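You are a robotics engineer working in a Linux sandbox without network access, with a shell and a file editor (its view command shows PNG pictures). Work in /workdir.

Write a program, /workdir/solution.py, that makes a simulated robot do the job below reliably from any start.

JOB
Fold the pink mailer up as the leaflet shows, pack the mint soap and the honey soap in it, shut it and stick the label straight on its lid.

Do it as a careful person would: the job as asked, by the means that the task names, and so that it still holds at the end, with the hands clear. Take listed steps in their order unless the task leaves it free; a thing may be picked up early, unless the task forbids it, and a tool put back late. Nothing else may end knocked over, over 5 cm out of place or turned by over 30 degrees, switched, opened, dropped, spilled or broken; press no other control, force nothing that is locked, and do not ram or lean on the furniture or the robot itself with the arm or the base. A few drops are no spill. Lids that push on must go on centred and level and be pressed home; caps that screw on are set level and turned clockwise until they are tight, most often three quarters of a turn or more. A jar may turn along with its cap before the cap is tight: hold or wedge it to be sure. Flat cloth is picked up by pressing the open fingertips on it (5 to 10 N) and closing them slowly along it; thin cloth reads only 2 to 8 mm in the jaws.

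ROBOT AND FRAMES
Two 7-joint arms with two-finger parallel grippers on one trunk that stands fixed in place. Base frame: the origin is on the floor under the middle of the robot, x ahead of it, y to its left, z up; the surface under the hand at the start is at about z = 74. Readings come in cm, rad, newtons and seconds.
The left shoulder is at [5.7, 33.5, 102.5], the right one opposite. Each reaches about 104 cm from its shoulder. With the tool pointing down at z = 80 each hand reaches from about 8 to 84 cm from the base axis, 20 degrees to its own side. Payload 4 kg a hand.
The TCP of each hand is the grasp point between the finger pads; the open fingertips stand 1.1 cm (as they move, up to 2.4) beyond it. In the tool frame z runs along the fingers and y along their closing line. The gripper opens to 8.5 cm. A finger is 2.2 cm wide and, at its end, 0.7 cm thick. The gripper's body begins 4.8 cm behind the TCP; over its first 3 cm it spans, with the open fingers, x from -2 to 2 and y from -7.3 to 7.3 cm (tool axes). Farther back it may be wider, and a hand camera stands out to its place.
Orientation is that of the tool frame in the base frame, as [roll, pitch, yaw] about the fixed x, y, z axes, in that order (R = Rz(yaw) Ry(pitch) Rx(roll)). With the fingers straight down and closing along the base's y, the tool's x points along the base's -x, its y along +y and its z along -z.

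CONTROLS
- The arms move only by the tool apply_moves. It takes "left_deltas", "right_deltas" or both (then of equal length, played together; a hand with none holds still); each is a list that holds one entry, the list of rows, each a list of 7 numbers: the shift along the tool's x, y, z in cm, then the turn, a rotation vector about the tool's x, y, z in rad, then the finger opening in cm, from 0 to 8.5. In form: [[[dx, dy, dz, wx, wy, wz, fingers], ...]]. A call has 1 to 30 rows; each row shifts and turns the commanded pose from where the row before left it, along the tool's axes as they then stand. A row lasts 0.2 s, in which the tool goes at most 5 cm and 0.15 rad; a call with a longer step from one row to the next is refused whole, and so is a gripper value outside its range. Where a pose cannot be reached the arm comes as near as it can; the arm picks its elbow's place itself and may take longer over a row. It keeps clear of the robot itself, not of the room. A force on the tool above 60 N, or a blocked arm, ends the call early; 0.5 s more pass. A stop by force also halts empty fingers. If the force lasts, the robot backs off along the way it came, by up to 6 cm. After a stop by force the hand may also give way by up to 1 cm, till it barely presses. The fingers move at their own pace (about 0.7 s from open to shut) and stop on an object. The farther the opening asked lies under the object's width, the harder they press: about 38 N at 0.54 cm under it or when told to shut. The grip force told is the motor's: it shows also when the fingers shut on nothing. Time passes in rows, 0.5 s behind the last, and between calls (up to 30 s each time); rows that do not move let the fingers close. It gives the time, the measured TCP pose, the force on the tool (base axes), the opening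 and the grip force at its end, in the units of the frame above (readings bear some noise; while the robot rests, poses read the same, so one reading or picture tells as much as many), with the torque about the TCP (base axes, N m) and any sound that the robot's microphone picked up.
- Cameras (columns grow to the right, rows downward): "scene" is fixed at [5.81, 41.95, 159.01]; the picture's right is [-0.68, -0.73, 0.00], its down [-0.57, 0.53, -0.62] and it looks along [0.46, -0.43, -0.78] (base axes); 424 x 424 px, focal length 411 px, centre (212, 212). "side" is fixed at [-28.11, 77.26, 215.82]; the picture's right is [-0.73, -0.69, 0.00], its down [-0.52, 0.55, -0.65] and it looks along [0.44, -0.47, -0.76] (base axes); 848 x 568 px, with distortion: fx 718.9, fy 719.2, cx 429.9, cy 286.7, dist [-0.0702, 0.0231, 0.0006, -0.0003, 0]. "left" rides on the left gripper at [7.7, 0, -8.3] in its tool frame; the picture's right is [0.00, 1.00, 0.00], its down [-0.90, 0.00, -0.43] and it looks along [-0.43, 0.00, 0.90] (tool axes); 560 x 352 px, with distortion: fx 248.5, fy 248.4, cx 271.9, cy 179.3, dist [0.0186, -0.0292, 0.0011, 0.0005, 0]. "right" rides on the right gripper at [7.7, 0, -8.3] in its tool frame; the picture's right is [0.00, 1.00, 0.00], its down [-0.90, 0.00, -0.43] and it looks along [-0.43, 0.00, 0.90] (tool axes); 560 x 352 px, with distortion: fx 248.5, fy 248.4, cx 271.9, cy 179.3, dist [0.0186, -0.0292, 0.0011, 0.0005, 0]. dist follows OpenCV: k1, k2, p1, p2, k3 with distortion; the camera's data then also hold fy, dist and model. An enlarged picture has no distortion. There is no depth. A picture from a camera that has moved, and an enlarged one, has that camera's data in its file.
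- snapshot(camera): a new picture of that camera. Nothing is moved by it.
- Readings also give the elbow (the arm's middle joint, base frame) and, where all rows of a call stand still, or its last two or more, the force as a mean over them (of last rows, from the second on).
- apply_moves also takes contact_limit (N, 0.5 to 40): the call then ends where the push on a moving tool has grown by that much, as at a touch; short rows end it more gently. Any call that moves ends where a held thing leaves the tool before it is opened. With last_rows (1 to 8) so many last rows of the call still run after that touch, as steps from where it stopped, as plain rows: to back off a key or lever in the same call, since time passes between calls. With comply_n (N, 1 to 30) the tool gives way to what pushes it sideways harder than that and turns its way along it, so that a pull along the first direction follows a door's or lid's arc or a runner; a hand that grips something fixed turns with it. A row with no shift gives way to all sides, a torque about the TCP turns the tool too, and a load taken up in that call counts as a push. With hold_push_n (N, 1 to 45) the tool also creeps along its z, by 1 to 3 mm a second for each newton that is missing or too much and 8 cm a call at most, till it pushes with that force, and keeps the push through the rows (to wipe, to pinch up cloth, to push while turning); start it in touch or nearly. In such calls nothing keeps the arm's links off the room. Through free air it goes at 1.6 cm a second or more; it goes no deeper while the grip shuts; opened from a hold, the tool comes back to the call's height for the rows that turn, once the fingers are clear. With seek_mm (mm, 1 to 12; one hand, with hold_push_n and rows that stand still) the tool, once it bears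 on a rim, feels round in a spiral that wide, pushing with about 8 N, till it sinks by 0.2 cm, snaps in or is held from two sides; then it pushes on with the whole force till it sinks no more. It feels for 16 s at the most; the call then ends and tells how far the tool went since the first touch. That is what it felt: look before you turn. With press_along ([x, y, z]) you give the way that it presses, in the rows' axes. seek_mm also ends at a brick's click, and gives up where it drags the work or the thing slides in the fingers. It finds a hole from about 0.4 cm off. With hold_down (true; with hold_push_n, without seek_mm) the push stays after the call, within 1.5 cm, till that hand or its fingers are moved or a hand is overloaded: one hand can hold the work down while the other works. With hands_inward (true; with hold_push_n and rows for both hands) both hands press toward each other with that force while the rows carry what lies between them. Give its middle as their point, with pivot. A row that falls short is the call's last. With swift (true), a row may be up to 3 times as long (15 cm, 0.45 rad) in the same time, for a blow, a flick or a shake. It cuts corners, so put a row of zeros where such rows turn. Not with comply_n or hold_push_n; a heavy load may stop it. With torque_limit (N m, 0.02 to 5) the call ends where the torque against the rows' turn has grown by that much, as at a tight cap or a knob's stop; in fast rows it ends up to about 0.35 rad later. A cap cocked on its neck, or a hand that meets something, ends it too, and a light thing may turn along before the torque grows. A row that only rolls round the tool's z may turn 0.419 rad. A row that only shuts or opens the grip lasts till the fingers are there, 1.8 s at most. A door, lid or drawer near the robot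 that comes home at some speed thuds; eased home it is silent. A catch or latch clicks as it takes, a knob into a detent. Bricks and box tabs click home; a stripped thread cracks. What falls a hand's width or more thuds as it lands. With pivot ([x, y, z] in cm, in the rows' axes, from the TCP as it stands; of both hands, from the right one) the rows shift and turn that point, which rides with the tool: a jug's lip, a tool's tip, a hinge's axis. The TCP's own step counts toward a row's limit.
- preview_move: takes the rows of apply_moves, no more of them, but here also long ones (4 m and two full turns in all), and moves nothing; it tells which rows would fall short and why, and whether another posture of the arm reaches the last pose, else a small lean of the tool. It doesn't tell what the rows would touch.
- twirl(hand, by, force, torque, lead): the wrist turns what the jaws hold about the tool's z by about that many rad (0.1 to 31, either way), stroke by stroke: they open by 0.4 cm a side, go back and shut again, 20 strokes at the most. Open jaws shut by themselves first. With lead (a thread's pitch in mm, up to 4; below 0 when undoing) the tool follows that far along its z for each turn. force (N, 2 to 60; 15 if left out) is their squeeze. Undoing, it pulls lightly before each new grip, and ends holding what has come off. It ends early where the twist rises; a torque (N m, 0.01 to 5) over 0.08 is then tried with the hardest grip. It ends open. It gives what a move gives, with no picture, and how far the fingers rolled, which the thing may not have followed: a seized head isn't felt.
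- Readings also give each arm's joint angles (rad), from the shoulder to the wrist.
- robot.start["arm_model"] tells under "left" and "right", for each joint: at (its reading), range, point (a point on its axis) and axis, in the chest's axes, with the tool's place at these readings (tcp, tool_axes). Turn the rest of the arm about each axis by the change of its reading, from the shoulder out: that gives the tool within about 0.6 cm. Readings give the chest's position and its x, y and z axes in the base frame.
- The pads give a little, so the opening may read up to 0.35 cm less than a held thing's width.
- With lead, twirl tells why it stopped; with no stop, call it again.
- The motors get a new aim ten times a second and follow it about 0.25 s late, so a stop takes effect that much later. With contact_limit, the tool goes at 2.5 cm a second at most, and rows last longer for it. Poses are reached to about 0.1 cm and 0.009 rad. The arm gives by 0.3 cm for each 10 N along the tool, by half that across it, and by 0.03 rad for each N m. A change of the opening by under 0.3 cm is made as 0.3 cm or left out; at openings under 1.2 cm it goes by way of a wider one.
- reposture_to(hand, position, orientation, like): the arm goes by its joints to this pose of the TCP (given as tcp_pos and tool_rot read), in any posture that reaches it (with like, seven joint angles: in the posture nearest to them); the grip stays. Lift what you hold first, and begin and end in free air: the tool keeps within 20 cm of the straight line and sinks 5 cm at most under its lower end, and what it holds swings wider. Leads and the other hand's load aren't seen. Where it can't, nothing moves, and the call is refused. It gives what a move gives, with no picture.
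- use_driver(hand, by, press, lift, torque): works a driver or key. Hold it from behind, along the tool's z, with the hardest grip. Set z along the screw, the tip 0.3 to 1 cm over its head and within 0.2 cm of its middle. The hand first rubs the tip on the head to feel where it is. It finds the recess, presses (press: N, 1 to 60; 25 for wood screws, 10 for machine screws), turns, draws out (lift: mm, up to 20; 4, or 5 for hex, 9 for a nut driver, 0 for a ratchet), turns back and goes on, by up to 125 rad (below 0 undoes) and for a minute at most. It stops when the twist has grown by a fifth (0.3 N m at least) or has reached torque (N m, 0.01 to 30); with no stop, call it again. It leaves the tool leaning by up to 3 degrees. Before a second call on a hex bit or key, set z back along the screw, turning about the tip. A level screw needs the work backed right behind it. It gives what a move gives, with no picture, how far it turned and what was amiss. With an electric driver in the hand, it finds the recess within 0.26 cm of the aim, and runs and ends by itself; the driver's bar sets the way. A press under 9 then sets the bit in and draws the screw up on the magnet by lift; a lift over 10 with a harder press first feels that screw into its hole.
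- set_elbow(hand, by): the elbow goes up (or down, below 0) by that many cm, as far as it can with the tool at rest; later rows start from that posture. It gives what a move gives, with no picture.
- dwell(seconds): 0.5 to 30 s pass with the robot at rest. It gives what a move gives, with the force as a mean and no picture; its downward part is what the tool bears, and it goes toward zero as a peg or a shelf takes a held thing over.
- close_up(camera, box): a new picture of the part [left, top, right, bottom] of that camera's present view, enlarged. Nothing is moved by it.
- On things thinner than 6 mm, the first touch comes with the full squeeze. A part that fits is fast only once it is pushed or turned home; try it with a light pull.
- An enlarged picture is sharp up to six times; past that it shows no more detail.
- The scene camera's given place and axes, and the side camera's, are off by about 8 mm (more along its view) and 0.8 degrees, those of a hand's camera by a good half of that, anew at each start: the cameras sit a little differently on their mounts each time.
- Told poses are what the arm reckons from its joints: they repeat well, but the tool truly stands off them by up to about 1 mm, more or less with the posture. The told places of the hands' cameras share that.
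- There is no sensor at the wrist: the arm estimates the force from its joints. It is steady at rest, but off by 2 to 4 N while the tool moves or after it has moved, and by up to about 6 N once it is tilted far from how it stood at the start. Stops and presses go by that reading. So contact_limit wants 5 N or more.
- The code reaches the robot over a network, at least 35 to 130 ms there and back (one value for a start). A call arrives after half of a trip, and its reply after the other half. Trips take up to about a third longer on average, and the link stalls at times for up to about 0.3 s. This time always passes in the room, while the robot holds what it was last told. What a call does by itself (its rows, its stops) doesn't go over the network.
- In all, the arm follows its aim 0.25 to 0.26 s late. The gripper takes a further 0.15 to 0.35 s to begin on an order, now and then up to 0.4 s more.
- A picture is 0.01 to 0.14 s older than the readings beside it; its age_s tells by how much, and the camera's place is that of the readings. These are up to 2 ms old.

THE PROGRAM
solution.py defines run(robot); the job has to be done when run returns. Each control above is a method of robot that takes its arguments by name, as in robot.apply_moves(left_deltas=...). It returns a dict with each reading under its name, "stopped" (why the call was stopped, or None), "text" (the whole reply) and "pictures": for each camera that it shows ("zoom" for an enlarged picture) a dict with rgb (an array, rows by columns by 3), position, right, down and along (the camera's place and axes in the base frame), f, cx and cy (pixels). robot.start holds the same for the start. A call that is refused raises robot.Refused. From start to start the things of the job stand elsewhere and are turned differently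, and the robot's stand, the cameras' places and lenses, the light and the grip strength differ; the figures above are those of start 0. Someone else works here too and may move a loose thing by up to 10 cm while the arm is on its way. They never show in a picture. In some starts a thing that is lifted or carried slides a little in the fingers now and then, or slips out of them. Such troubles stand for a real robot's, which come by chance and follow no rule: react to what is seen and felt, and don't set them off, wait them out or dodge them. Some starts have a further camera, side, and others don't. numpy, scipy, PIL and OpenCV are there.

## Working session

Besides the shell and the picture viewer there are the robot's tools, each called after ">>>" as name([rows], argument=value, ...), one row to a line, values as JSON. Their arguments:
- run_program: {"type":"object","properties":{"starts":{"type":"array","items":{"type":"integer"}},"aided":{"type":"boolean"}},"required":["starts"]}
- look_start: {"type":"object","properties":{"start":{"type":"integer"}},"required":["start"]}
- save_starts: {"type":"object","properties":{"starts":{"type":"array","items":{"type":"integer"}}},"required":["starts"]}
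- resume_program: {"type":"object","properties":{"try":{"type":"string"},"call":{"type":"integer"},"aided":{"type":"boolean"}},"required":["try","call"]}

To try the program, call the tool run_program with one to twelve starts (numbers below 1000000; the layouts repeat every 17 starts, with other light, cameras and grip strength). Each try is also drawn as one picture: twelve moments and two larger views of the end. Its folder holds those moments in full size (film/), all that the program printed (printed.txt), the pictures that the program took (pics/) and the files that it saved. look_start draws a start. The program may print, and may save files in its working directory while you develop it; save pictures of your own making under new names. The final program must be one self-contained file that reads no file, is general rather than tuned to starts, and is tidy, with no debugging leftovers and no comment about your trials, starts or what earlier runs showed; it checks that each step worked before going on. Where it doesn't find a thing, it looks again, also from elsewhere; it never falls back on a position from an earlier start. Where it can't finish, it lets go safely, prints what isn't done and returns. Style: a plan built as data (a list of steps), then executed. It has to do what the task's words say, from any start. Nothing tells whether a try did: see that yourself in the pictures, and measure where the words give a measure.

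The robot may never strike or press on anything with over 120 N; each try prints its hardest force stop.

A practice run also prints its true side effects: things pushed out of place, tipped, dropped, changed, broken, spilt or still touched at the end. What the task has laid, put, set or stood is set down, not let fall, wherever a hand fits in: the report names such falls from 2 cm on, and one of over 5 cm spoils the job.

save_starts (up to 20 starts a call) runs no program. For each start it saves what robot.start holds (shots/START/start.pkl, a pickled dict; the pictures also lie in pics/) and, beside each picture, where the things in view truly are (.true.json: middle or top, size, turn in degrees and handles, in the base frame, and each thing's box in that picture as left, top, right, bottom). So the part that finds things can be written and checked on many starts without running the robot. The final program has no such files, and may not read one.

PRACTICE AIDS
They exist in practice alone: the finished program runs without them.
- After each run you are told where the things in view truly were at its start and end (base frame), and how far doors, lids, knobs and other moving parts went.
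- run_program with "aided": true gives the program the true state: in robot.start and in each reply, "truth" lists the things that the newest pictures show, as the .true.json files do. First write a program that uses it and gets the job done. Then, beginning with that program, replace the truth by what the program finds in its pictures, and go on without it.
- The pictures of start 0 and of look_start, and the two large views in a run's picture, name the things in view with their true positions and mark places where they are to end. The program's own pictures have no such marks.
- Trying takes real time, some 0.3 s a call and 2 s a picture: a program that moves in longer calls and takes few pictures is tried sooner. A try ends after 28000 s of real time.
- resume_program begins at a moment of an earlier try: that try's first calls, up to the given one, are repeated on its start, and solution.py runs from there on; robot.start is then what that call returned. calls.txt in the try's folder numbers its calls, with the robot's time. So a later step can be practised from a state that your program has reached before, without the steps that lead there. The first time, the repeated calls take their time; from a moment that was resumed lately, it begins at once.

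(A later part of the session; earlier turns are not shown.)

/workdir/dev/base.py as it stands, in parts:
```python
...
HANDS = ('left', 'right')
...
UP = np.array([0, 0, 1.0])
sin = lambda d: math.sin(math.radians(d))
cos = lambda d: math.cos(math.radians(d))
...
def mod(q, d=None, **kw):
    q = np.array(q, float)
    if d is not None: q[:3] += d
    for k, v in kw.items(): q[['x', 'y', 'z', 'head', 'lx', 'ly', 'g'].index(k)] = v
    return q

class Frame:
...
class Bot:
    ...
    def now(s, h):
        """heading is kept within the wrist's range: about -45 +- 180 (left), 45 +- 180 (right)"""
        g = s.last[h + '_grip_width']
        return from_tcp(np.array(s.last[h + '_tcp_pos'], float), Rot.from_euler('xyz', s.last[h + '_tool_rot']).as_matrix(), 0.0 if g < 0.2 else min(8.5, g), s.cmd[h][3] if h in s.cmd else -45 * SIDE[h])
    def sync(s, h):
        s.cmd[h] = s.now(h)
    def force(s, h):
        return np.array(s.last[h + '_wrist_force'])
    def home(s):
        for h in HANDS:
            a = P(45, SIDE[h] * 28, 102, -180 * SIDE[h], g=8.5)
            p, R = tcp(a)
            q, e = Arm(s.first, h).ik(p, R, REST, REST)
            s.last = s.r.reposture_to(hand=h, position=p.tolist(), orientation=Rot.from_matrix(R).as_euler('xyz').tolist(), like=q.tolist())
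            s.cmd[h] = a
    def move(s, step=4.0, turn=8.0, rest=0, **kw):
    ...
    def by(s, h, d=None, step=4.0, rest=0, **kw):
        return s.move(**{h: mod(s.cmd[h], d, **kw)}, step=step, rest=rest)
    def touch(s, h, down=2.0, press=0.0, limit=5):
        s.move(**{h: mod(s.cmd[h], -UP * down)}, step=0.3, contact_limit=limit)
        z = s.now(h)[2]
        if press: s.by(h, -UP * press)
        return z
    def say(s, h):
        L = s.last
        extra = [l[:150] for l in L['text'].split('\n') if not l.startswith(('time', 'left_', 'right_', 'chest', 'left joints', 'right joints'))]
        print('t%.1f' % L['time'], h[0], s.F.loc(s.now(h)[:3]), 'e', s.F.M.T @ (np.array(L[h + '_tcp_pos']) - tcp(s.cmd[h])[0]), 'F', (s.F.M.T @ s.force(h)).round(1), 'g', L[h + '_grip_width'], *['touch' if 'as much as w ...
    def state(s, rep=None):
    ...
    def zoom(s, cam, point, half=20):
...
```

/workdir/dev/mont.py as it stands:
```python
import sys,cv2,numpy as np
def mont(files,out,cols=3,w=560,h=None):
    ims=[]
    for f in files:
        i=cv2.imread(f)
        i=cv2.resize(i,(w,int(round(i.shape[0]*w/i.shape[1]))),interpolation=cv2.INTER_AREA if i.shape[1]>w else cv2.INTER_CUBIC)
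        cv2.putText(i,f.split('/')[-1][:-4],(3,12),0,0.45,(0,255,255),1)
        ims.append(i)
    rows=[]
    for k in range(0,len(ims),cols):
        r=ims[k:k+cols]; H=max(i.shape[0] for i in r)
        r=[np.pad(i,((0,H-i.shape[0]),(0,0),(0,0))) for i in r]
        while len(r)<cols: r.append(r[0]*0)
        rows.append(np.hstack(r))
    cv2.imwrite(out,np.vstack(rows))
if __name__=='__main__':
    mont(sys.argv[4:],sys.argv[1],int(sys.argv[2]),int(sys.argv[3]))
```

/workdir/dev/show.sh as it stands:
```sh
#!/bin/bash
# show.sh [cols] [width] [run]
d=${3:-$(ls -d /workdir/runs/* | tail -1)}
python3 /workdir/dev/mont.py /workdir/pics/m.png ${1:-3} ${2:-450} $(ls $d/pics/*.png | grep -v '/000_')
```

View /workdir/pics/m.png

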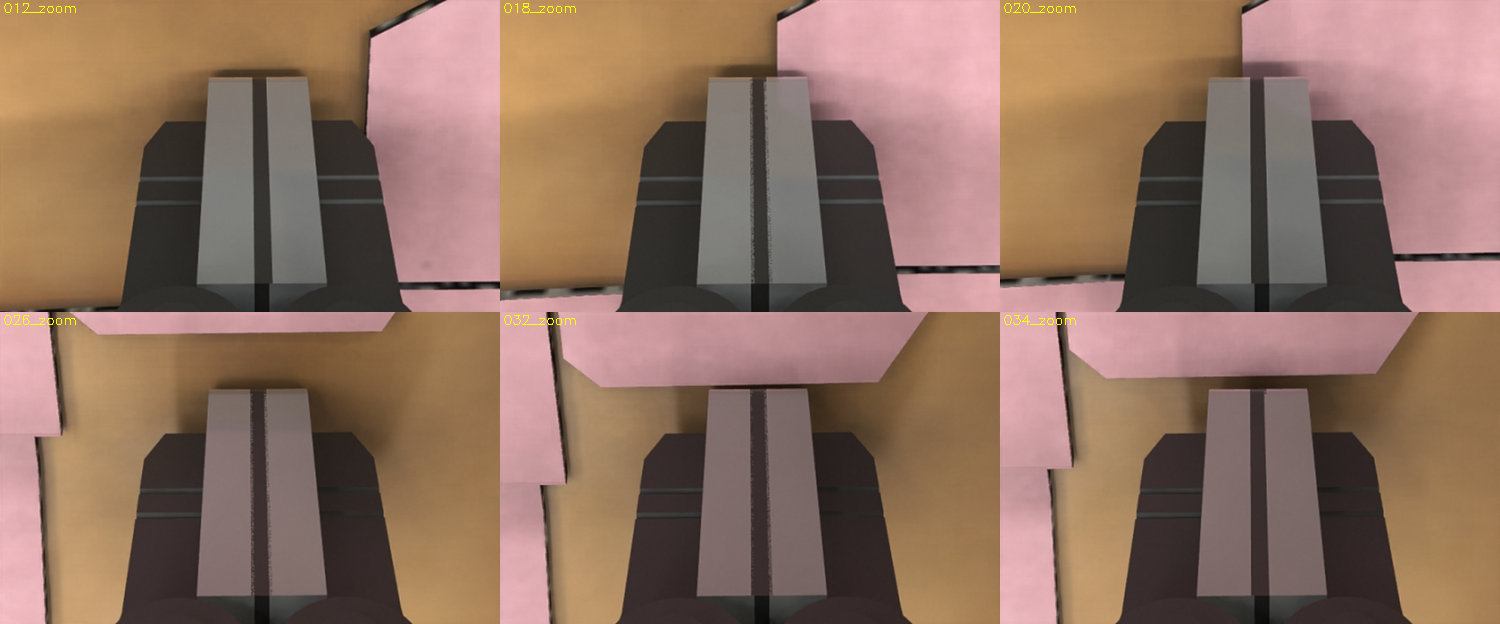

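```bash
cd /workdir; python3 - <<'EOF'
s=open('dev/base.py').read()
s=s.replace("""'g', L[h + '_grip_width'], *[""","""'g', L[h + '_grip_width'], 'oF', (s.F.M.T @ s.force(HANDS[h == 'left'])).round(0), *[""")
open('dev/base.py','w').write(s)
EOF
cat > solution.py <<'EOF'
import sys; sys.path.insert(0,'/workdir/dev')
from base import *
def run(robot):
    b = Bot(robot)
    F = b.F = Frame(40.3, 3.2, 74.0, -2.3)
    b.home()
    b.move(left=[F(0, 5, 8, -180, 0, 10), F(0, 5, 1, -180, 0, 10)])
    b.touch('left', 2, 0.8); b.say('left')
    def trial(name, x, edge, head, half, press=0.2, ly=0):
        print(name)
        b.quiet=True
        q = F(x, -edge-half-0.6, 6, head, 0, ly)
        b.by('right', [0,-2,5]); b.move(right=[q, mod(q, z=75)])
        z = b.touch('right', 2) - 74
        b.say('left')
        b.quiet=False
        for d in (-0.3, 0.2, 0.5):
            b.move(right=F(x, -edge-half+d, z-press, head, 0, ly), step=0.3)
        b.move(right=F(x, -edge-half+0.6, z+0.5, head, 0, ly), step=0.2)
        b.move(right=F(x, -edge-half+0.9, z+1.5, head, 0, ly), step=0.2)
        b.zoom('right', b.now('right')[:3], 5)
    trial('B', 7.5, 13.4, 90, 1.1)
EOF
```

```text
(no output)
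```

>>> run_program(starts=[8], aided=true)

```text
start 8: the program ran to its end; ended at 29 s after 14 calls; force stops 0; side effects: so mailer is still touched; picture: runs/010_start8/film.png
truly, at the start (base frame, cm): pink mailer middle [40.3, 3.2, 74.1], turned -92.0 degrees; mint soap middle [58.4, 30.7, 75.0], turned -158.0 degrees; pink mailer inside top [40.7, 3.2, 74.2], turned -92.0 degrees; honey soap middle [47.1, 41.4, 75.0], turned -120.0 degrees; label middle [51.1, -24.7, 81.5], turned -98.0 degrees; pink mailer right lid wing middle [55.4, -7.6, 74.1], turned to 0.0 degrees (shut 90.0, open 0.0); pink mailer right back ear middle [47.5, -8.0, 74.1], turned to 0.0 degrees (shut 90.0, open 0.0); pink mailer lid middle [55.6, 2.7, 74.1], turned to -0.0 degrees (shut 90.0, open 0.0); pink mailer back wall middle [48.0, 3.0, 74.1], turned to -0.0 degrees (shut 90.0, open 0.0); pink mailer tuck flap middle [62.9, 2.5, 74.1], turned to -0.0 degrees (shut 90.0, open 0.0); pink mailer right outer wall middle [39.9, -8.7, 74.1], turned to -0.0 degrees (shut 90.0, open 0.0); label stand middle [54.6, -25.2, 77.7], turned -98.0 degrees; pink mailer right wall top middle [39.8, -11.7, 74.1], turned to -0.0 degrees (shut 90.0, open 0.0); pink mailer right inner wall middle [39.7, -14.7, 74.1], turned to -0.0 degrees (shut 90.0, open 0.0); pink mailer left lid wing middle [56.0, 13.0, 74.1], turned to 0.0 degrees (shut 90.0, open 0.0); pink mailer right front ear middle [32.4, -7.5, 74.1], turned to -0.0 degrees (shut 90.0, open 0.0)
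truly, at the end (base frame, cm): pink mailer middle [40.3, 3.6, 74.1], turned -91.0 degrees; mint soap middle [58.4, 30.7, 75.0], turned -158.0 degrees; pink mailer inside top [40.7, 3.6, 74.2], turned -91.0 degrees; honey soap middle [47.1, 41.4, 75.0], turned -120.0 degrees; label middle [51.1, -24.7, 81.5], turned -98.0 degrees; pink mailer right back ear middle [47.6, -7.5, 74.1], turned to 1.0 degrees (shut 90.0, open 0.0); pink mailer left outer wall middle [40.5, 15.5, 74.1], turned to 0.0 degrees (shut 90.0, open 0.0); pink mailer right wall top middle [40.0, -11.3, 74.1], turned to 0.0 degrees (shut 90.0, open 0.0); pink mailer right outer wall middle [40.1, -8.3, 74.1], turned to 0.0 degrees (shut 90.0, open 0.0); pink mailer right inner wall middle [39.9, -14.3, 74.1], turned to 0.0 degrees (shut 90.0, open 0.0); pink mailer back wall middle [48.0, 3.4, 74.1], turned to -0.0 degrees (shut 90.0, open 0.0); pink mailer left back ear middle [48.0, 14.4, 74.1], turned to 0.0 degrees (shut 90.0, open 0.0); pink mailer front wall middle [32.6, 3.7, 74.1], turned to 0.0 degrees (shut 90.0, open 0.0); pink mailer right lid wing middle [55.5, -7.0, 74.1], turned to 0.0 degrees (shut 90.0, open 0.0); pink mailer left front ear middle [33.0, 14.7, 74.1], turned to 0.0 degrees (shut 90.0, open 0.0); pink mailer left wall top middle [40.6, 18.5, 74.1], turned to -0.0 degrees (shut 90.0, open 0.0)
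truly, parts that move: pink mailer right lid wing turns from 90 (shut) to 0 (open) degrees: 0 at the start, 0 to 0 on the way, 0 at the end; pink mailer right back ear turns from 90 (shut) to 0 (open) degrees: 0 at the start, 0 to 3.5 on the way, 1 at the end; pink mailer lid turns from 90 (shut) to 0 (open) degrees: -0 at the start, -0 to -0 on the way, 0 at the end; pink mailer back wall turns from 90 (shut) to 0 (open) degrees: -0 at the start, -0 to -0 on the way, -0 at the end; pink mailer tuck flap turns from 90 (shut) to 0 (open) degrees: -0 at the start, -0 to -0 on the way, -0 at the end; pink mailer right outer wall turns from 90 (shut) to 0 (open) degrees: -0 at the start, -0 to -0 on the way, 0 at the end; pink mailer right wall top turns from 90 (shut) to 0 (open) degrees: -0 at the start, -0 to -0 on the way, 0 at the end; pink mailer right inner wall turns from 90 (shut) to 0 (open) degrees: -0 at the start, -0 to -0 on the way, 0 at the end
t16.1 l [0.13 5.05 0.13] e [0.12 0.06 0.71] F [-2.6  1.3 16.3] g 0.0 oF [ 0.  0. -0.] | box [0.  0.  0.1] 0/0
B
t22.5 l [0.11 5.07 0.19] e [0.11 0.08 0.77] F [ 0.8 -0.2  1.6] g 0.0 oF [-0. -1.  1.] touch | box [0.  0.  0.1] 0/0
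t23.5 r [  7.43 -14.94  -0.01] e [-0.07 -0.13  0.19] F [-0.8 -3.1  4.9] g 0.0 oF [ 1. -0.  1.] | box [0.  0.  0.1] 0/0
t24.4 r [  7.47 -14.37  -0.01] e [-0.04 -0.06  0.19] F [ 0.2 -2.7  5.3] g 0.0 oF [ 1. -0.  1.] | box [0.  0.  0.1] 0/0
t25.3 r [  7.45 -14.19  -0.  ] e [-0.04 -0.18  0.2 ] F [ 0.  -3.5  5.3] g 0.0 oF [0. 1. 2.] | box [-0.   0.1  0.1] 1/0
t26.7 r [  7.39 -13.88   0.45] e [-0.1   0.02 -0.05] F [ 0.6 -1.  -1.6] g 0.0 oF [1. 0. 1.] | rbe 4 box [-0.   0.4  0.1] 1/0
t28.5 r [  7.41 -13.55   1.54] e [-0.08  0.05  0.04] F [ 0.8 -1.1 -0.8] g 0.0 oF [ 1. -0.  1.] | rbe 1 box [-0.   0.4  0.1] 1/0
   pic | rbe 1 box [-0.   0.4  0.1] 1/0
```

```bash
cd /workdir; cat > solution.py <<'EOF'
import sys; sys.path.insert(0,'/workdir/dev')
from base import *
def run(robot):
    b = Bot(robot)
    F = b.F = Frame(40.3, 3.2, 74.0, -2.3)
    b.home()
    b.move(left=[F(0, 5, 8, -180, 0, 10), F(0, 5, 1, -180, 0, 10)])
    b.touch('left', 2, 0.8); b.say('left')
    x, edge, head, half, press, ly = 7.5, 13.4, 90, 1.1, 0.15, 0
    q = F(x, -edge-half-0.6, 6, head, 0, ly)
    b.move(right=[q, mod(q, z=75)]); b.say('left')
    z = b.touch('right', 2) - 74
    b.say('left')
    b.sync('left'); b.by('left', [0,0,-0.8]); b.say('left')
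    b.quiet=False
    for d in (-0.3, 0.2, 0.4):
        b.move(right=F(x, -edge-half+d, z-press, head, 0, ly), step=0.3)
    r = 4.1
    for a in (5, 12, 25, 45, 60):
        b.move(right=F(x, -8.86-half-r*cos(a), z+r*sin(a), head, 0, ly), step=0.2)
    b.zoom('right', b.now('right')[:3], 8)
    b.move(right=F(x, -8.86-half, z+2.5, head, 0, ly), step=0.3)
    b.move(right=F(x, -8.86-half-4, z+2.5, head, 0, ly), step=1)
    b.move(right=F(x, -8.86-half+1, z+3, head, 0, ly), step=1)
    b.move(right=F(x, -8.86-half-4, z+3, head, 0, ly), step=1)
    b.move(right=F(x, -8.86-half+2, z+3, head, 0, ly), step=1)
    b.move(right=F(x, -8.86-half-4, z+3, head, 0, ly), step=1)
    b.last = robot.dwell(seconds=20); b.say('right')
    b.zoom('right', b.now('right')[:3]+[0,4,0], 8)
EOF
```

```text
(no output)
```

>>> run_program(starts=[8], aided=true)

```text
start 8: the program ran to its end; ended at 64 s after 25 calls; force stops 0; side effects: so mailer is still touched; picture: runs/011_start8/film.png
truly, at the start (base frame, cm): pink mailer middle [40.3, 3.2, 74.1], turned -92.0 degrees; mint soap middle [58.4, 30.7, 75.0], turned -158.0 degrees; pink mailer inside top [40.7, 3.2, 74.2], turned -92.0 degrees; honey soap middle [47.1, 41.4, 75.0], turned -120.0 degrees; label middle [51.1, -24.7, 81.5], turned -98.0 degrees; pink mailer right lid wing middle [55.4, -7.6, 74.1], turned to 0.0 degrees (shut 90.0, open 0.0); pink mailer right back ear middle [47.5, -8.0, 74.1], turned to 0.0 degrees (shut 90.0, open 0.0); pink mailer lid middle [55.6, 2.7, 74.1], turned to -0.0 degrees (shut 90.0, open 0.0); pink mailer back wall middle [48.0, 3.0, 74.1], turned to -0.0 degrees (shut 90.0, open 0.0); pink mailer tuck flap middle [62.9, 2.5, 74.1], turned to -0.0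 degrees (shut 90.0, open 0.0); pink mailer right outer wall middle [39.9, -8.7, 74.1], turned to -0.0 degrees (shut 90.0, open 0.0); label stand middle [54.6, -25.2, 77.7], turned -98.0 degrees; pink mailer right wall top middle [39.8, -11.7, 74.1], turned to -0.0 degrees (shut 90.0, open 0.0); pink mailer right inner wall middle [39.7, -14.7, 74.1], turned to -0.0 degrees (shut 90.0, open 0.0); pink mailer left lid wing middle [56.0, 13.0, 74.1], turned to 0.0 degrees (shut 90.0, open 0.0); pink mailer right front ear middle [32.4, -7.5, 74.1], turned to -0.0 degrees (shut 90.0, open 0.0)
truly, at the end (base frame, cm): pink mailer middle [40.3, 3.2, 74.1], turned -92.0 degrees; mint soap middle [58.4, 30.7, 75.0], turned -158.0 degrees; pink mailer inside top [40.7, 3.2, 74.2], turned -92.0 degrees; honey soap middle [47.1, 41.4, 75.0], turned -120.0 degrees; label middle [51.1, -24.7, 81.5], turned -98.0 degrees; pink mailer right back ear middle [47.6, -6.9, 76.0], turned to 61.9 degrees (shut 90.0, open 0.0); pink mailer left outer wall middle [40.7, 15.1, 74.1], turned to 0.0 degrees (shut 90.0, open 0.0); pink mailer right wall top middle [39.9, -11.7, 74.1], turned to -0.0 degrees (shut 90.0, open 0.0); pink mailer right outer wall middle [40.0, -8.7, 74.1], turned to -0.0 degrees (shut 90.0, open 0.0); pink mailer left back ear middle [48.2, 13.9, 74.1], turned to 0.0 degrees (shut 90.0, open 0.0); pink mailer back wall middle [48.0, 2.9, 74.1], turned to -0.0 degrees (shut 90.0, open 0.0); pink mailer left front ear middle [33.2, 14.4, 74.1], turned to 0.0 degrees (shut 90.0, open 0.0); pink mailer front wall middle [32.7, 3.4, 74.1], turned to 0.0 degrees (shut 90.0, open 0.0); pink mailer left wall top middle [40.8, 18.1, 74.1], turned to -0.0 degrees (shut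 90.0, open 0.0); pink mailer right inner wall middle [39.8, -14.7, 74.1], turned to 0.0 degrees (shut 90.0, open 0.0); pink mailer right lid wing middle [55.4, -7.6, 74.1], turned to 0.0 degrees (shut 90.0, open 0.0)
truly, parts that move: pink mailer right lid wing turns from 90 (shut) to 0 (open) degrees: 0 at the start, 0 to 0 on the way, 0 at the end; pink mailer right back ear turns from 90 (shut) to 0 (open) degrees: 0 at the start, 0 to 125 on the way, 61.9 at the end; pink mailer lid turns from 90 (shut) to 0 (open) degrees: -0 at the start, -0 to -0 on the way, 0 at the end; pink mailer back wall turns from 90 (shut) to 0 (open) degrees: -0 at the start, -0 to -0 on the way, -0 at the end; pink mailer tuck flap turns from 90 (shut) to 0 (open) degrees: -0 at the start, -0 to -0 on the way, -0 at the end; pink mailer right outer wall turns from 90 (shut) to 0 (open) degrees: -0 at the start, -0 to -0 on the way, -0 at the end; pink mailer right wall top turns from 90 (shut) to 0 (open) degrees: -0 at the start, -0 to -0 on the way, -0 at the end; pink mailer right inner wall turns from 90 (shut) to 0 (open) degrees: -0 at the start, -0 to -0 on the way, 0 at the end
t15.5 l [0.04 4.98 0.12] e [ 0.02 -0.02  0.72] F [-2.6  0.5 15.9] g 0.0 oF [ 0.  1. -1.] | box [0.  0.  0.1] 0/0
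t18.9 l [0.04 4.98 0.12] e [ 0.03 -0.02  0.72] F [-2.8  0.5 15.7] g 0.0 oF [ 1. -0. -1.] | box [0.  0.  0.1] 0/0
t20.7 l [0.05 5.   0.19] e [ 0.04 -0.    0.79] F [ 0.2 -1.1  1.1] g 0.0 oF [ 1. -0. -0.] touch | box [0.  0.  0.1] 0/0
t21.5 l [0.03 4.98 0.15] e [-0.03 -0.02  0.76] F [-3.1  0.9 16.4] g 0.0 oF [ 1. -0. -1.] | box [0.  0.  0.1] 0/0
t22.5 r [  7.59 -14.81  -0.01] e [ 0.07 -0.02  0.14] F [ 1.3 -2.6  2. ] g 0.0 oF [-3.  1. 17.] | box [0.  0.  0.1] 0/0
t23.5 r [  7.54 -14.39   0.01] e [ 0.02 -0.09  0.16] F [ 0.6 -3.1  2.8] g 0.0 oF [-3.  1. 17.] | box [0.  0.  0.1] 0/0
t24.3 r [  7.54 -14.39   0.01] e [ 0.02 -0.28  0.16] F [-0.1 -6.3  4.2] g 0.0 oF [-3.  1. 17.] | box [0.  0.  0.1] 0/0
t25.5 r [  7.54 -14.37   0.21] e [ 0.02 -0.32 -0.15] F [ 1.3 -5.5 -1.1] g 0.0 oF [-3.  1. 17.] | rbe 3 box [0.  0.  0.1] 0/0
t26.7 r [  7.52 -14.31   0.78] e [ 0.01 -0.33 -0.07] F [ 1.4 -4.7 -2.1] g 0.0 oF [-3.  1. 17.] | rbe 10 box [0.  0.  0.1] 0/0
t28.3 r [  7.52 -14.05   1.71] e [ 0.01 -0.36 -0.02] F [ 1.3 -7.8  0.2] g 0.0 oF [-3.  1. 17.] | rbe 22 box [0.  0.  0.1] 0/0
t30.5 r [  7.55 -13.17   3.1 ] e [ 0.03 -0.31  0.2 ] F [ 0.3 -5.6  3.1] g 0.0 oF [-3.  1. 17.] | rbe 44 box [0.  0.  0.1] 0/0
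t32.3 r [  7.47 -11.94   3.62] e [-0.04  0.07  0.07] F [ 0.7 -1.4 -0.8] g 0.0 oF [-3.  1. 17.] | rbe 64 box [0.  0.  0.1] 0/0
   pic | rbe 64 box [0.  0.  0.1] 0/0
t34.6 r [ 7.49 -9.93  2.55] e [-0.03  0.02  0.05] F [ 0.3 -1.3  0.3] g 0.0 oF [-3.  1. 17.] | rbe 91 box [0.  0.  0.1] 0/0
t36.0 r [  7.44 -13.92   2.61] e [-0.07  0.03  0.11] F [ 1.3 -0.4 -0.2] g 0.0 oF [-3.  1. 17.] | rbe 44 box [0.  0.  0.1] 0/0
t37.8 r [ 7.52 -8.92  3.1 ] e [0.   0.03 0.1 ] F [ 1.5 -2.   0.9] g 0.0 oF [-3.  1. 17.] | rbe 109 box [0.  0.  0.1] 0/0
t39.4 r [  7.45 -13.95   3.07] e [-0.06 -0.    0.07] F [ 0.4 -0.5 -0.7] g 0.0 oF [-3.  1. 17.] | rbe 54 box [0.  0.  0.1] 0/0
t41.1 r [ 7.51 -7.92  3.1 ] e [-0.01  0.03  0.1 ] F [ 0.  -1.  -0.9] g 0.0 oF [-3.  1. 17.] | rbe 125 box [0.  0.  0.1] 0/0
t42.9 r [  7.54 -13.9    3.09] e [0.02 0.05 0.09] F [ 0.2  1.7 -0.7] g 0.0 oF [-3.  1. 17.] | rbe 62 box [0.  0.  0.1] 0/0
t63.5 r [  7.49 -13.91   3.1 ] e [-0.03  0.04  0.1 ] F [ 0.1  1.4 -1.1] g 0.0 oF [-3.  1. 17.] | rbe 62 box [0.  0.  0.1] 0/0
   pic | rbe 62 box [0.  0.  0.1] 0/0
```

```bash
cd /workdir; head -6 $(ls -d runs/* | tail -1)/printed.txt
```

```text
t15.5 l [0.04 4.98 0.12] e [ 0.02 -0.02  0.72] F [-2.6  0.5 15.9] g 0.0 oF [ 0.  1. -1.] | box [0.  0.  0.1] 0/0
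t18.9 l [0.04 4.98 0.12] e [ 0.03 -0.02  0.72] F [-2.8  0.5 15.7] g 0.0 oF [ 1. -0. -1.] | box [0.  0.  0.1] 0/0
t20.7 l [0.05 5.   0.19] e [ 0.04 -0.    0.79] F [ 0.2 -1.1  1.1] g 0.0 oF [ 1. -0. -0.] touch | box [0.  0.  0.1] 0/0
t21.5 l [0.03 4.98 0.15] e [-0.03 -0.02  0.76] F [-3.1  0.9 16.4] g 0.0 oF [ 1. -0. -1.] | box [0.  0.  0.1] 0/0
t22.5 r [  7.59 -14.81  -0.01] e [ 0.07 -0.02  0.14] F [ 1.3 -2.6  2. ] g 0.0 oF [-3.  1. 17.] | box [0.  0.  0.1] 0/0
t23.5 r [  7.54 -14.39   0.01] e [ 0.02 -0.09  0.16] F [ 0.6 -3.1  2.8] g 0.0 oF [-3.  1. 17.] | box [0.  0.  0.1] 0/0
```

```bash
cd /workdir
python3 - <<'EOF'
s=open('dev/base.py').read()
s=s.replace("""    def say(s, h):""","""    def hold(s, h, q, press=0.8):
        s.move(**{h: [mod(q, UP * 6), mod(q, UP * 0.5)]})
        s.move(**{h: mod(q, -UP * press)}, step=0.6)
    def frame(s):
        t = {t['name']: t for t in s.last['truth']}['pink mailer']
        s.F = Frame(t['centre'][0], t['centre'][1], 74.0, (t['yaw'] + 90 + 180) % 360 - 180)
        return s.F
    def say(s, h):""")
open('dev/base.py','w').write(s)
EOF
cat > solution.py <<'EOF'
import sys; sys.path.insert(0,'/workdir/dev')
from base import *
def run(robot):
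    b = Bot(robot)
    F = b.frame()
    b.home()
    b.move(left=F(0, 24, 18, 90, 0, 0, 6))
    b.hold('left', F(0, 17.5, 0.6, 90, 0, 30, 6)); b.say('left')
    robot.snapshot(camera='left')
    q = F(25.25+1.1+0.6, 0, 6, 180)
    b.move(right=[mod(q, z=90), mod(q, z=74.5)])
    b.move(right=mod(q, z=73.85), step=0.3)
    b.quiet=False
    b.move(right=F(25.25+1.1-0.4, 0, -0.15, 180), step=0.3)
    for x, z in ((24.8, 0.6), (24.6, 1.5), (24.1, 3), (23.2, 5), (21, 7), (18, 8), (15, 8)):
        b.move(right=F(x+1.1, 0, z, 180), step=0.3)
        if z in (3, 7): robot.snapshot(camera='left')
    robot.snapshot(camera='left')
EOF
```

```text
(no output)
```

>>> run_program(starts=[8], aided=true)

```text
start 8: the program ran to its end; ended at 44 s after 20 calls; force stops 0; side effects: so mailer left inner is still touched; picture: runs/012_start8/film.png
truly, at the start (base frame, cm): pink mailer middle [40.3, 3.2, 74.1], turned -92.0 degrees; mint soap middle [58.4, 30.7, 75.0], turned -158.0 degrees; pink mailer inside top [40.7, 3.2, 74.2], turned -92.0 degrees; honey soap middle [47.1, 41.4, 75.0], turned -120.0 degrees; label middle [51.1, -24.7, 81.5], turned -98.0 degrees; pink mailer right lid wing middle [55.4, -7.6, 74.1], turned to 0.0 degrees (shut 90.0, open 0.0); pink mailer right back ear middle [47.5, -8.0, 74.1], turned to 0.0 degrees (shut 90.0, open 0.0); pink mailer lid middle [55.6, 2.7, 74.1], turned to -0.0 degrees (shut 90.0, open 0.0); pink mailer back wall middle [48.0, 3.0, 74.1], turned to -0.0 degrees (shut 90.0, open 0.0); pink mailer tuck flap middle [62.9, 2.5, 74.1], turned to -0.0 degrees (shut 90.0, open 0.0); pink mailer right outer wall middle [39.9, -8.7, 74.1], turned to -0.0 degrees (shut 90.0, open 0.0); label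 stand middle [54.6, -25.2, 77.7], turned -98.0 degrees; pink mailer right wall top middle [39.8, -11.7, 74.1], turned to -0.0 degrees (shut 90.0, open 0.0); pink mailer right inner wall middle [39.7, -14.7, 74.1], turned to -0.0 degrees (shut 90.0, open 0.0); pink mailer left lid wing middle [56.0, 13.0, 74.1], turned to 0.0 degrees (shut 90.0, open 0.0); pink mailer right front ear middle [32.4, -7.5, 74.1], turned to -0.0 degrees (shut 90.0, open 0.0)
truly, at the end (base frame, cm): pink mailer middle [40.0, 3.2, 74.1], turned -93.0 degrees; mint soap middle [58.4, 30.7, 75.0], turned -158.0 degrees; pink mailer inside top [40.4, 3.2, 74.2], turned -93.0 degrees; honey soap middle [47.1, 41.4, 75.0], turned -120.0 degrees; label middle [51.1, -24.7, 81.5], turned -98.0 degrees; pink mailer left inner wall middle [40.8, 21.1, 74.1], turned to 0.2 degrees (shut 90.0, open 0.0); pink mailer left wall top middle [40.7, 18.1, 74.1], turned to -0.2 degrees (shut 90.0, open 0.0); pink mailer left outer wall middle [40.5, 15.1, 74.1], turned to -0.1 degrees (shut 90.0, open 0.0); pink mailer lid middle [55.2, 2.5, 74.1], turned to 0.0 degrees (shut 90.0, open 0.0); pink mailer left back ear middle [48.0, 13.8, 74.1], turned to -0.0 degrees (shut 90.0, open 0.0); pink mailer left front ear middle [33.0, 14.5, 74.1], turned to 0.0 degrees (shut 90.0, open 0.0); pink mailer tuck flap middle [62.5, 2.1, 74.2], turned to 1.2 degrees (shut 90.0, open 0.0); pink mailer back wall middle [47.7, 2.8, 74.1], turned to -0.0 degrees (shut 90.0, open 0.0); pink mailer left lid wing middle [55.8, 12.8, 74.1], turned to -0.0 degrees (shut 90.0, open 0.0); pink mailer right lid wing middle [54.8, -7.9, 74.1], turned to 0.0 degrees (shut 90.0, open 0.0); pink mailer right back ear middle [47.0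, -8.1, 74.1], turned to 0.0 degrees (shut 90.0, open 0.0)
truly, parts that move: pink mailer right lid wing turns from 90 (shut) to 0 (open) degrees: 0 at the start, 0 to 0 on the way, 0 at the end; pink mailer right back ear turns from 90 (shut) to 0 (open) degrees: 0 at the start, 0 to 0 on the way, 0 at the end; pink mailer lid turns from 90 (shut) to 0 (open) degrees: -0 at the start, -0 to 2.8 on the way, 0 at the end; pink mailer back wall turns from 90 (shut) to 0 (open) degrees: -0 at the start, -0 to 2 on the way, -0 at the end; pink mailer tuck flap turns from 90 (shut) to 0 (open) degrees: -0 at the start, -0 to 1.2 on the way, 1.2 at the end; pink mailer right outer wall turns from 90 (shut) to 0 (open) degrees: -0 at the start, -0 to -0 on the way, -0 at the end; pink mailer right wall top turns from 90 (shut) to 0 (open) degrees: -0 at the start, -0 to -0 on the way, -0 at the end; pink mailer right inner wall turns from 90 (shut) to 0 (open) degrees: -0 at the start, -0 to -0 on the way, -0 at the end
t22.0 l [ 0.03 17.57  0.67] e [0.02 0.04 0.83] F [-2.5  1.5 21.8] g 6.2 oF [ 1.  1. -0.] | box [0.  0.  0.1] 0/0
t28.9 r [26.17 -0.14 -0.  ] e [ 0.2  -0.14  0.15] F [ 4.8 -0.9  0.7] g 0.0 oF [-2.  2. 22.] | box [-0.1 -0.   0.1] 0/0
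t30.2 r [26.09 -0.21  0.48] e [ 0.17 -0.21 -0.12] F [ 4.1 -1.6 -1.5] g 0.0 oF [-3.  1. 20.] | bw 1 l 1 box [-0.2 -0.   0.1] 0/0
t31.6 r [25.99 -0.23  1.46] e [ 0.26 -0.22 -0.04] F [ 7.3 -2.2 -1.4] g 0.0 oF [-3.  1. 20.] | bw 2 l 3 box [-0.2 -0.   0.1] 0/0
t33.4 r [25.16 -0.04  2.95] e [-0.04 -0.04 -0.05] F [ 2.3  0.2 -1.2] g 0.0 oF [-3.  1. 20.] | tf 1 box [-0.4 -0.   0.1] -1/0
t35.7 r [24.29  0.02  4.99] e [-0.02  0.02 -0.01] F [ 1.1 -1.2 -1.5] g 0.0 oF [-3.  1. 20.] | tf 1 box [-0.4 -0.   0.1] -1/0
t38.3 r [22.11 -0.02  7.01] e [ 0.   -0.03  0.01] F [ 1.2 -1.4  0.2] g 0.0 oF [-3.  1. 20.] | tf 1 box [-0.4 -0.   0.1] -1/0
t41.1 r [19.09 -0.    7.97] e [-0.02 -0.   -0.03] F [-0.6 -0.5 -0.7] g 0.0 oF [-3.  1. 20.] | tf 1 box [-0.3 -0.   0.1] -1/0
t43.7 r [16.14  0.05  8.01] e [0.04 0.04 0.01] F [ 0.7  0.4 -1. ] g 0.0 oF [-3.  1. 20.] | tf 1 box [-0.3 -0.   0.1] -1/0
```

```bash
cd /workdir; dev/show.sh 2 560
```

```text
(no output)
```

View /workdir/pics/m.png

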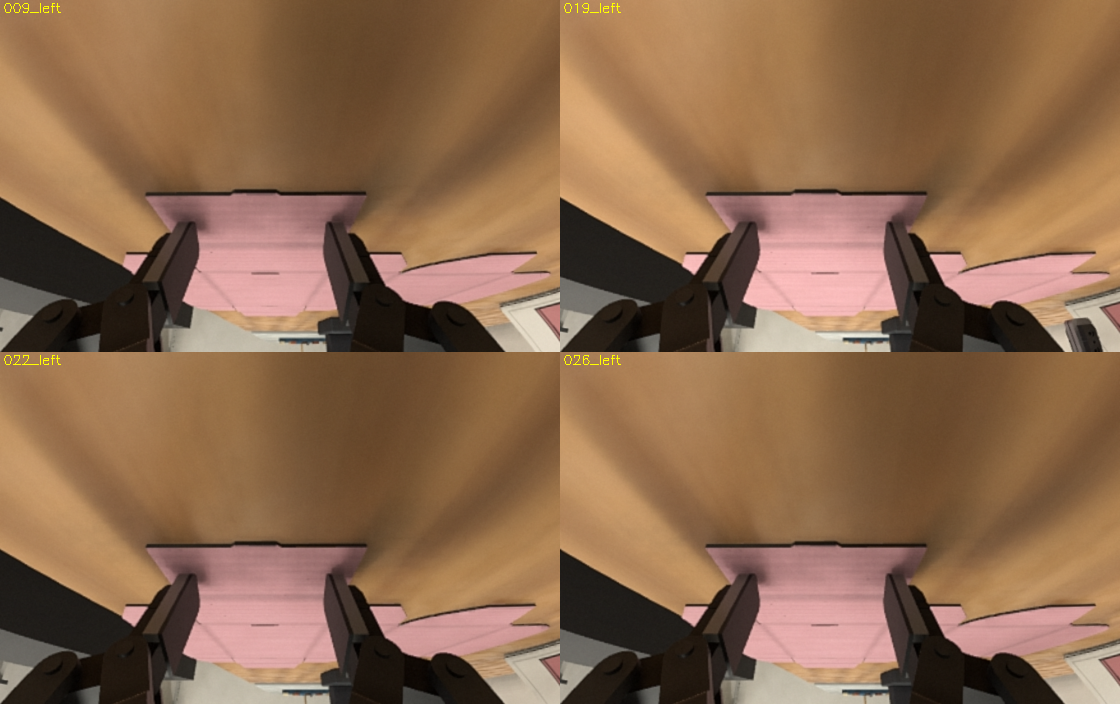

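```bash
cd /workdir; cat > solution.py <<'EOF'
import sys; sys.path.insert(0,'/workdir/dev')
from base import *
def run(robot):
    b = Bot(robot)
    F = b.frame()
    b.home()
    b.move(left=F(3, 10, 15, -180, 0, 0, 0))
    b.hold('left', F(3.2, 7, 0.16, -180, 0, 15, 0))
    robot.snapshot(camera='left'); robot.snapshot(camera='scene')
    Y = -6
    def arc(angles, r, z0=0, step=0.5):
        b.move(right=[F(-4.91 - 1.1 - r * cos(a), Y, z0 + r * sin(a), 180, 0, -10) for a in angles], step=step)
    def st(t): print(t, b.state())
    q = F(-10.46-1.1-0.6, Y, 6, 180, 0, -10)
    b.move(right=[mod(q, z=90), mod(q, z=74.5)])
    b.move(right=mod(q, z=74.0), step=0.3)
    arc([0], 5.55-0.45, 0.0, 0.3)
    arc([8, 16], 5.55-0.45, 0.0, 0.8); st('lift')
    arc([16], 7); st('rest')
    arc([0], 7); arc([0], 5.2); arc([10, 20, 30, 45], 5.2, 0, 0.8); st('45')
    arc([60, 75, 90], 4.0, 0, 1); st('90')
    arc([30], 7, 0, 2); st('rest')
    arc([60, 75, 90], 4.0, 0, 1); b.last = robot.dwell(seconds=30); st('90 held')
    arc([30], 7, 0, 2); st('rest')
    for i in range(3):
        arc([60, 90], 4.0, 0, 2); arc([30], 7, 0, 2)
    st('rest after 3 more')
    b.move(left=F(3.2, 7, 8, -180, 0, 15, 0)); b.hold('left', F(7.5, 7, 0.16, -180, 0, 15, 0))
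    arc([60, 90, 110, 130, 150], 4.0, 0.3, 1); st('150')
    b.move(right=F(-2.5, Y, -0.1, 180, 0, -10), step=1); b.say('right')
    b.move(right=[F(-3.5, Y, 2, 180, 0, -10), F(-9, Y, 5, 180, 0, -10)], step=1); st('rest')
    b.last = robot.dwell(seconds=10); st('rest later')
EOF
```

```text
(no output)
```

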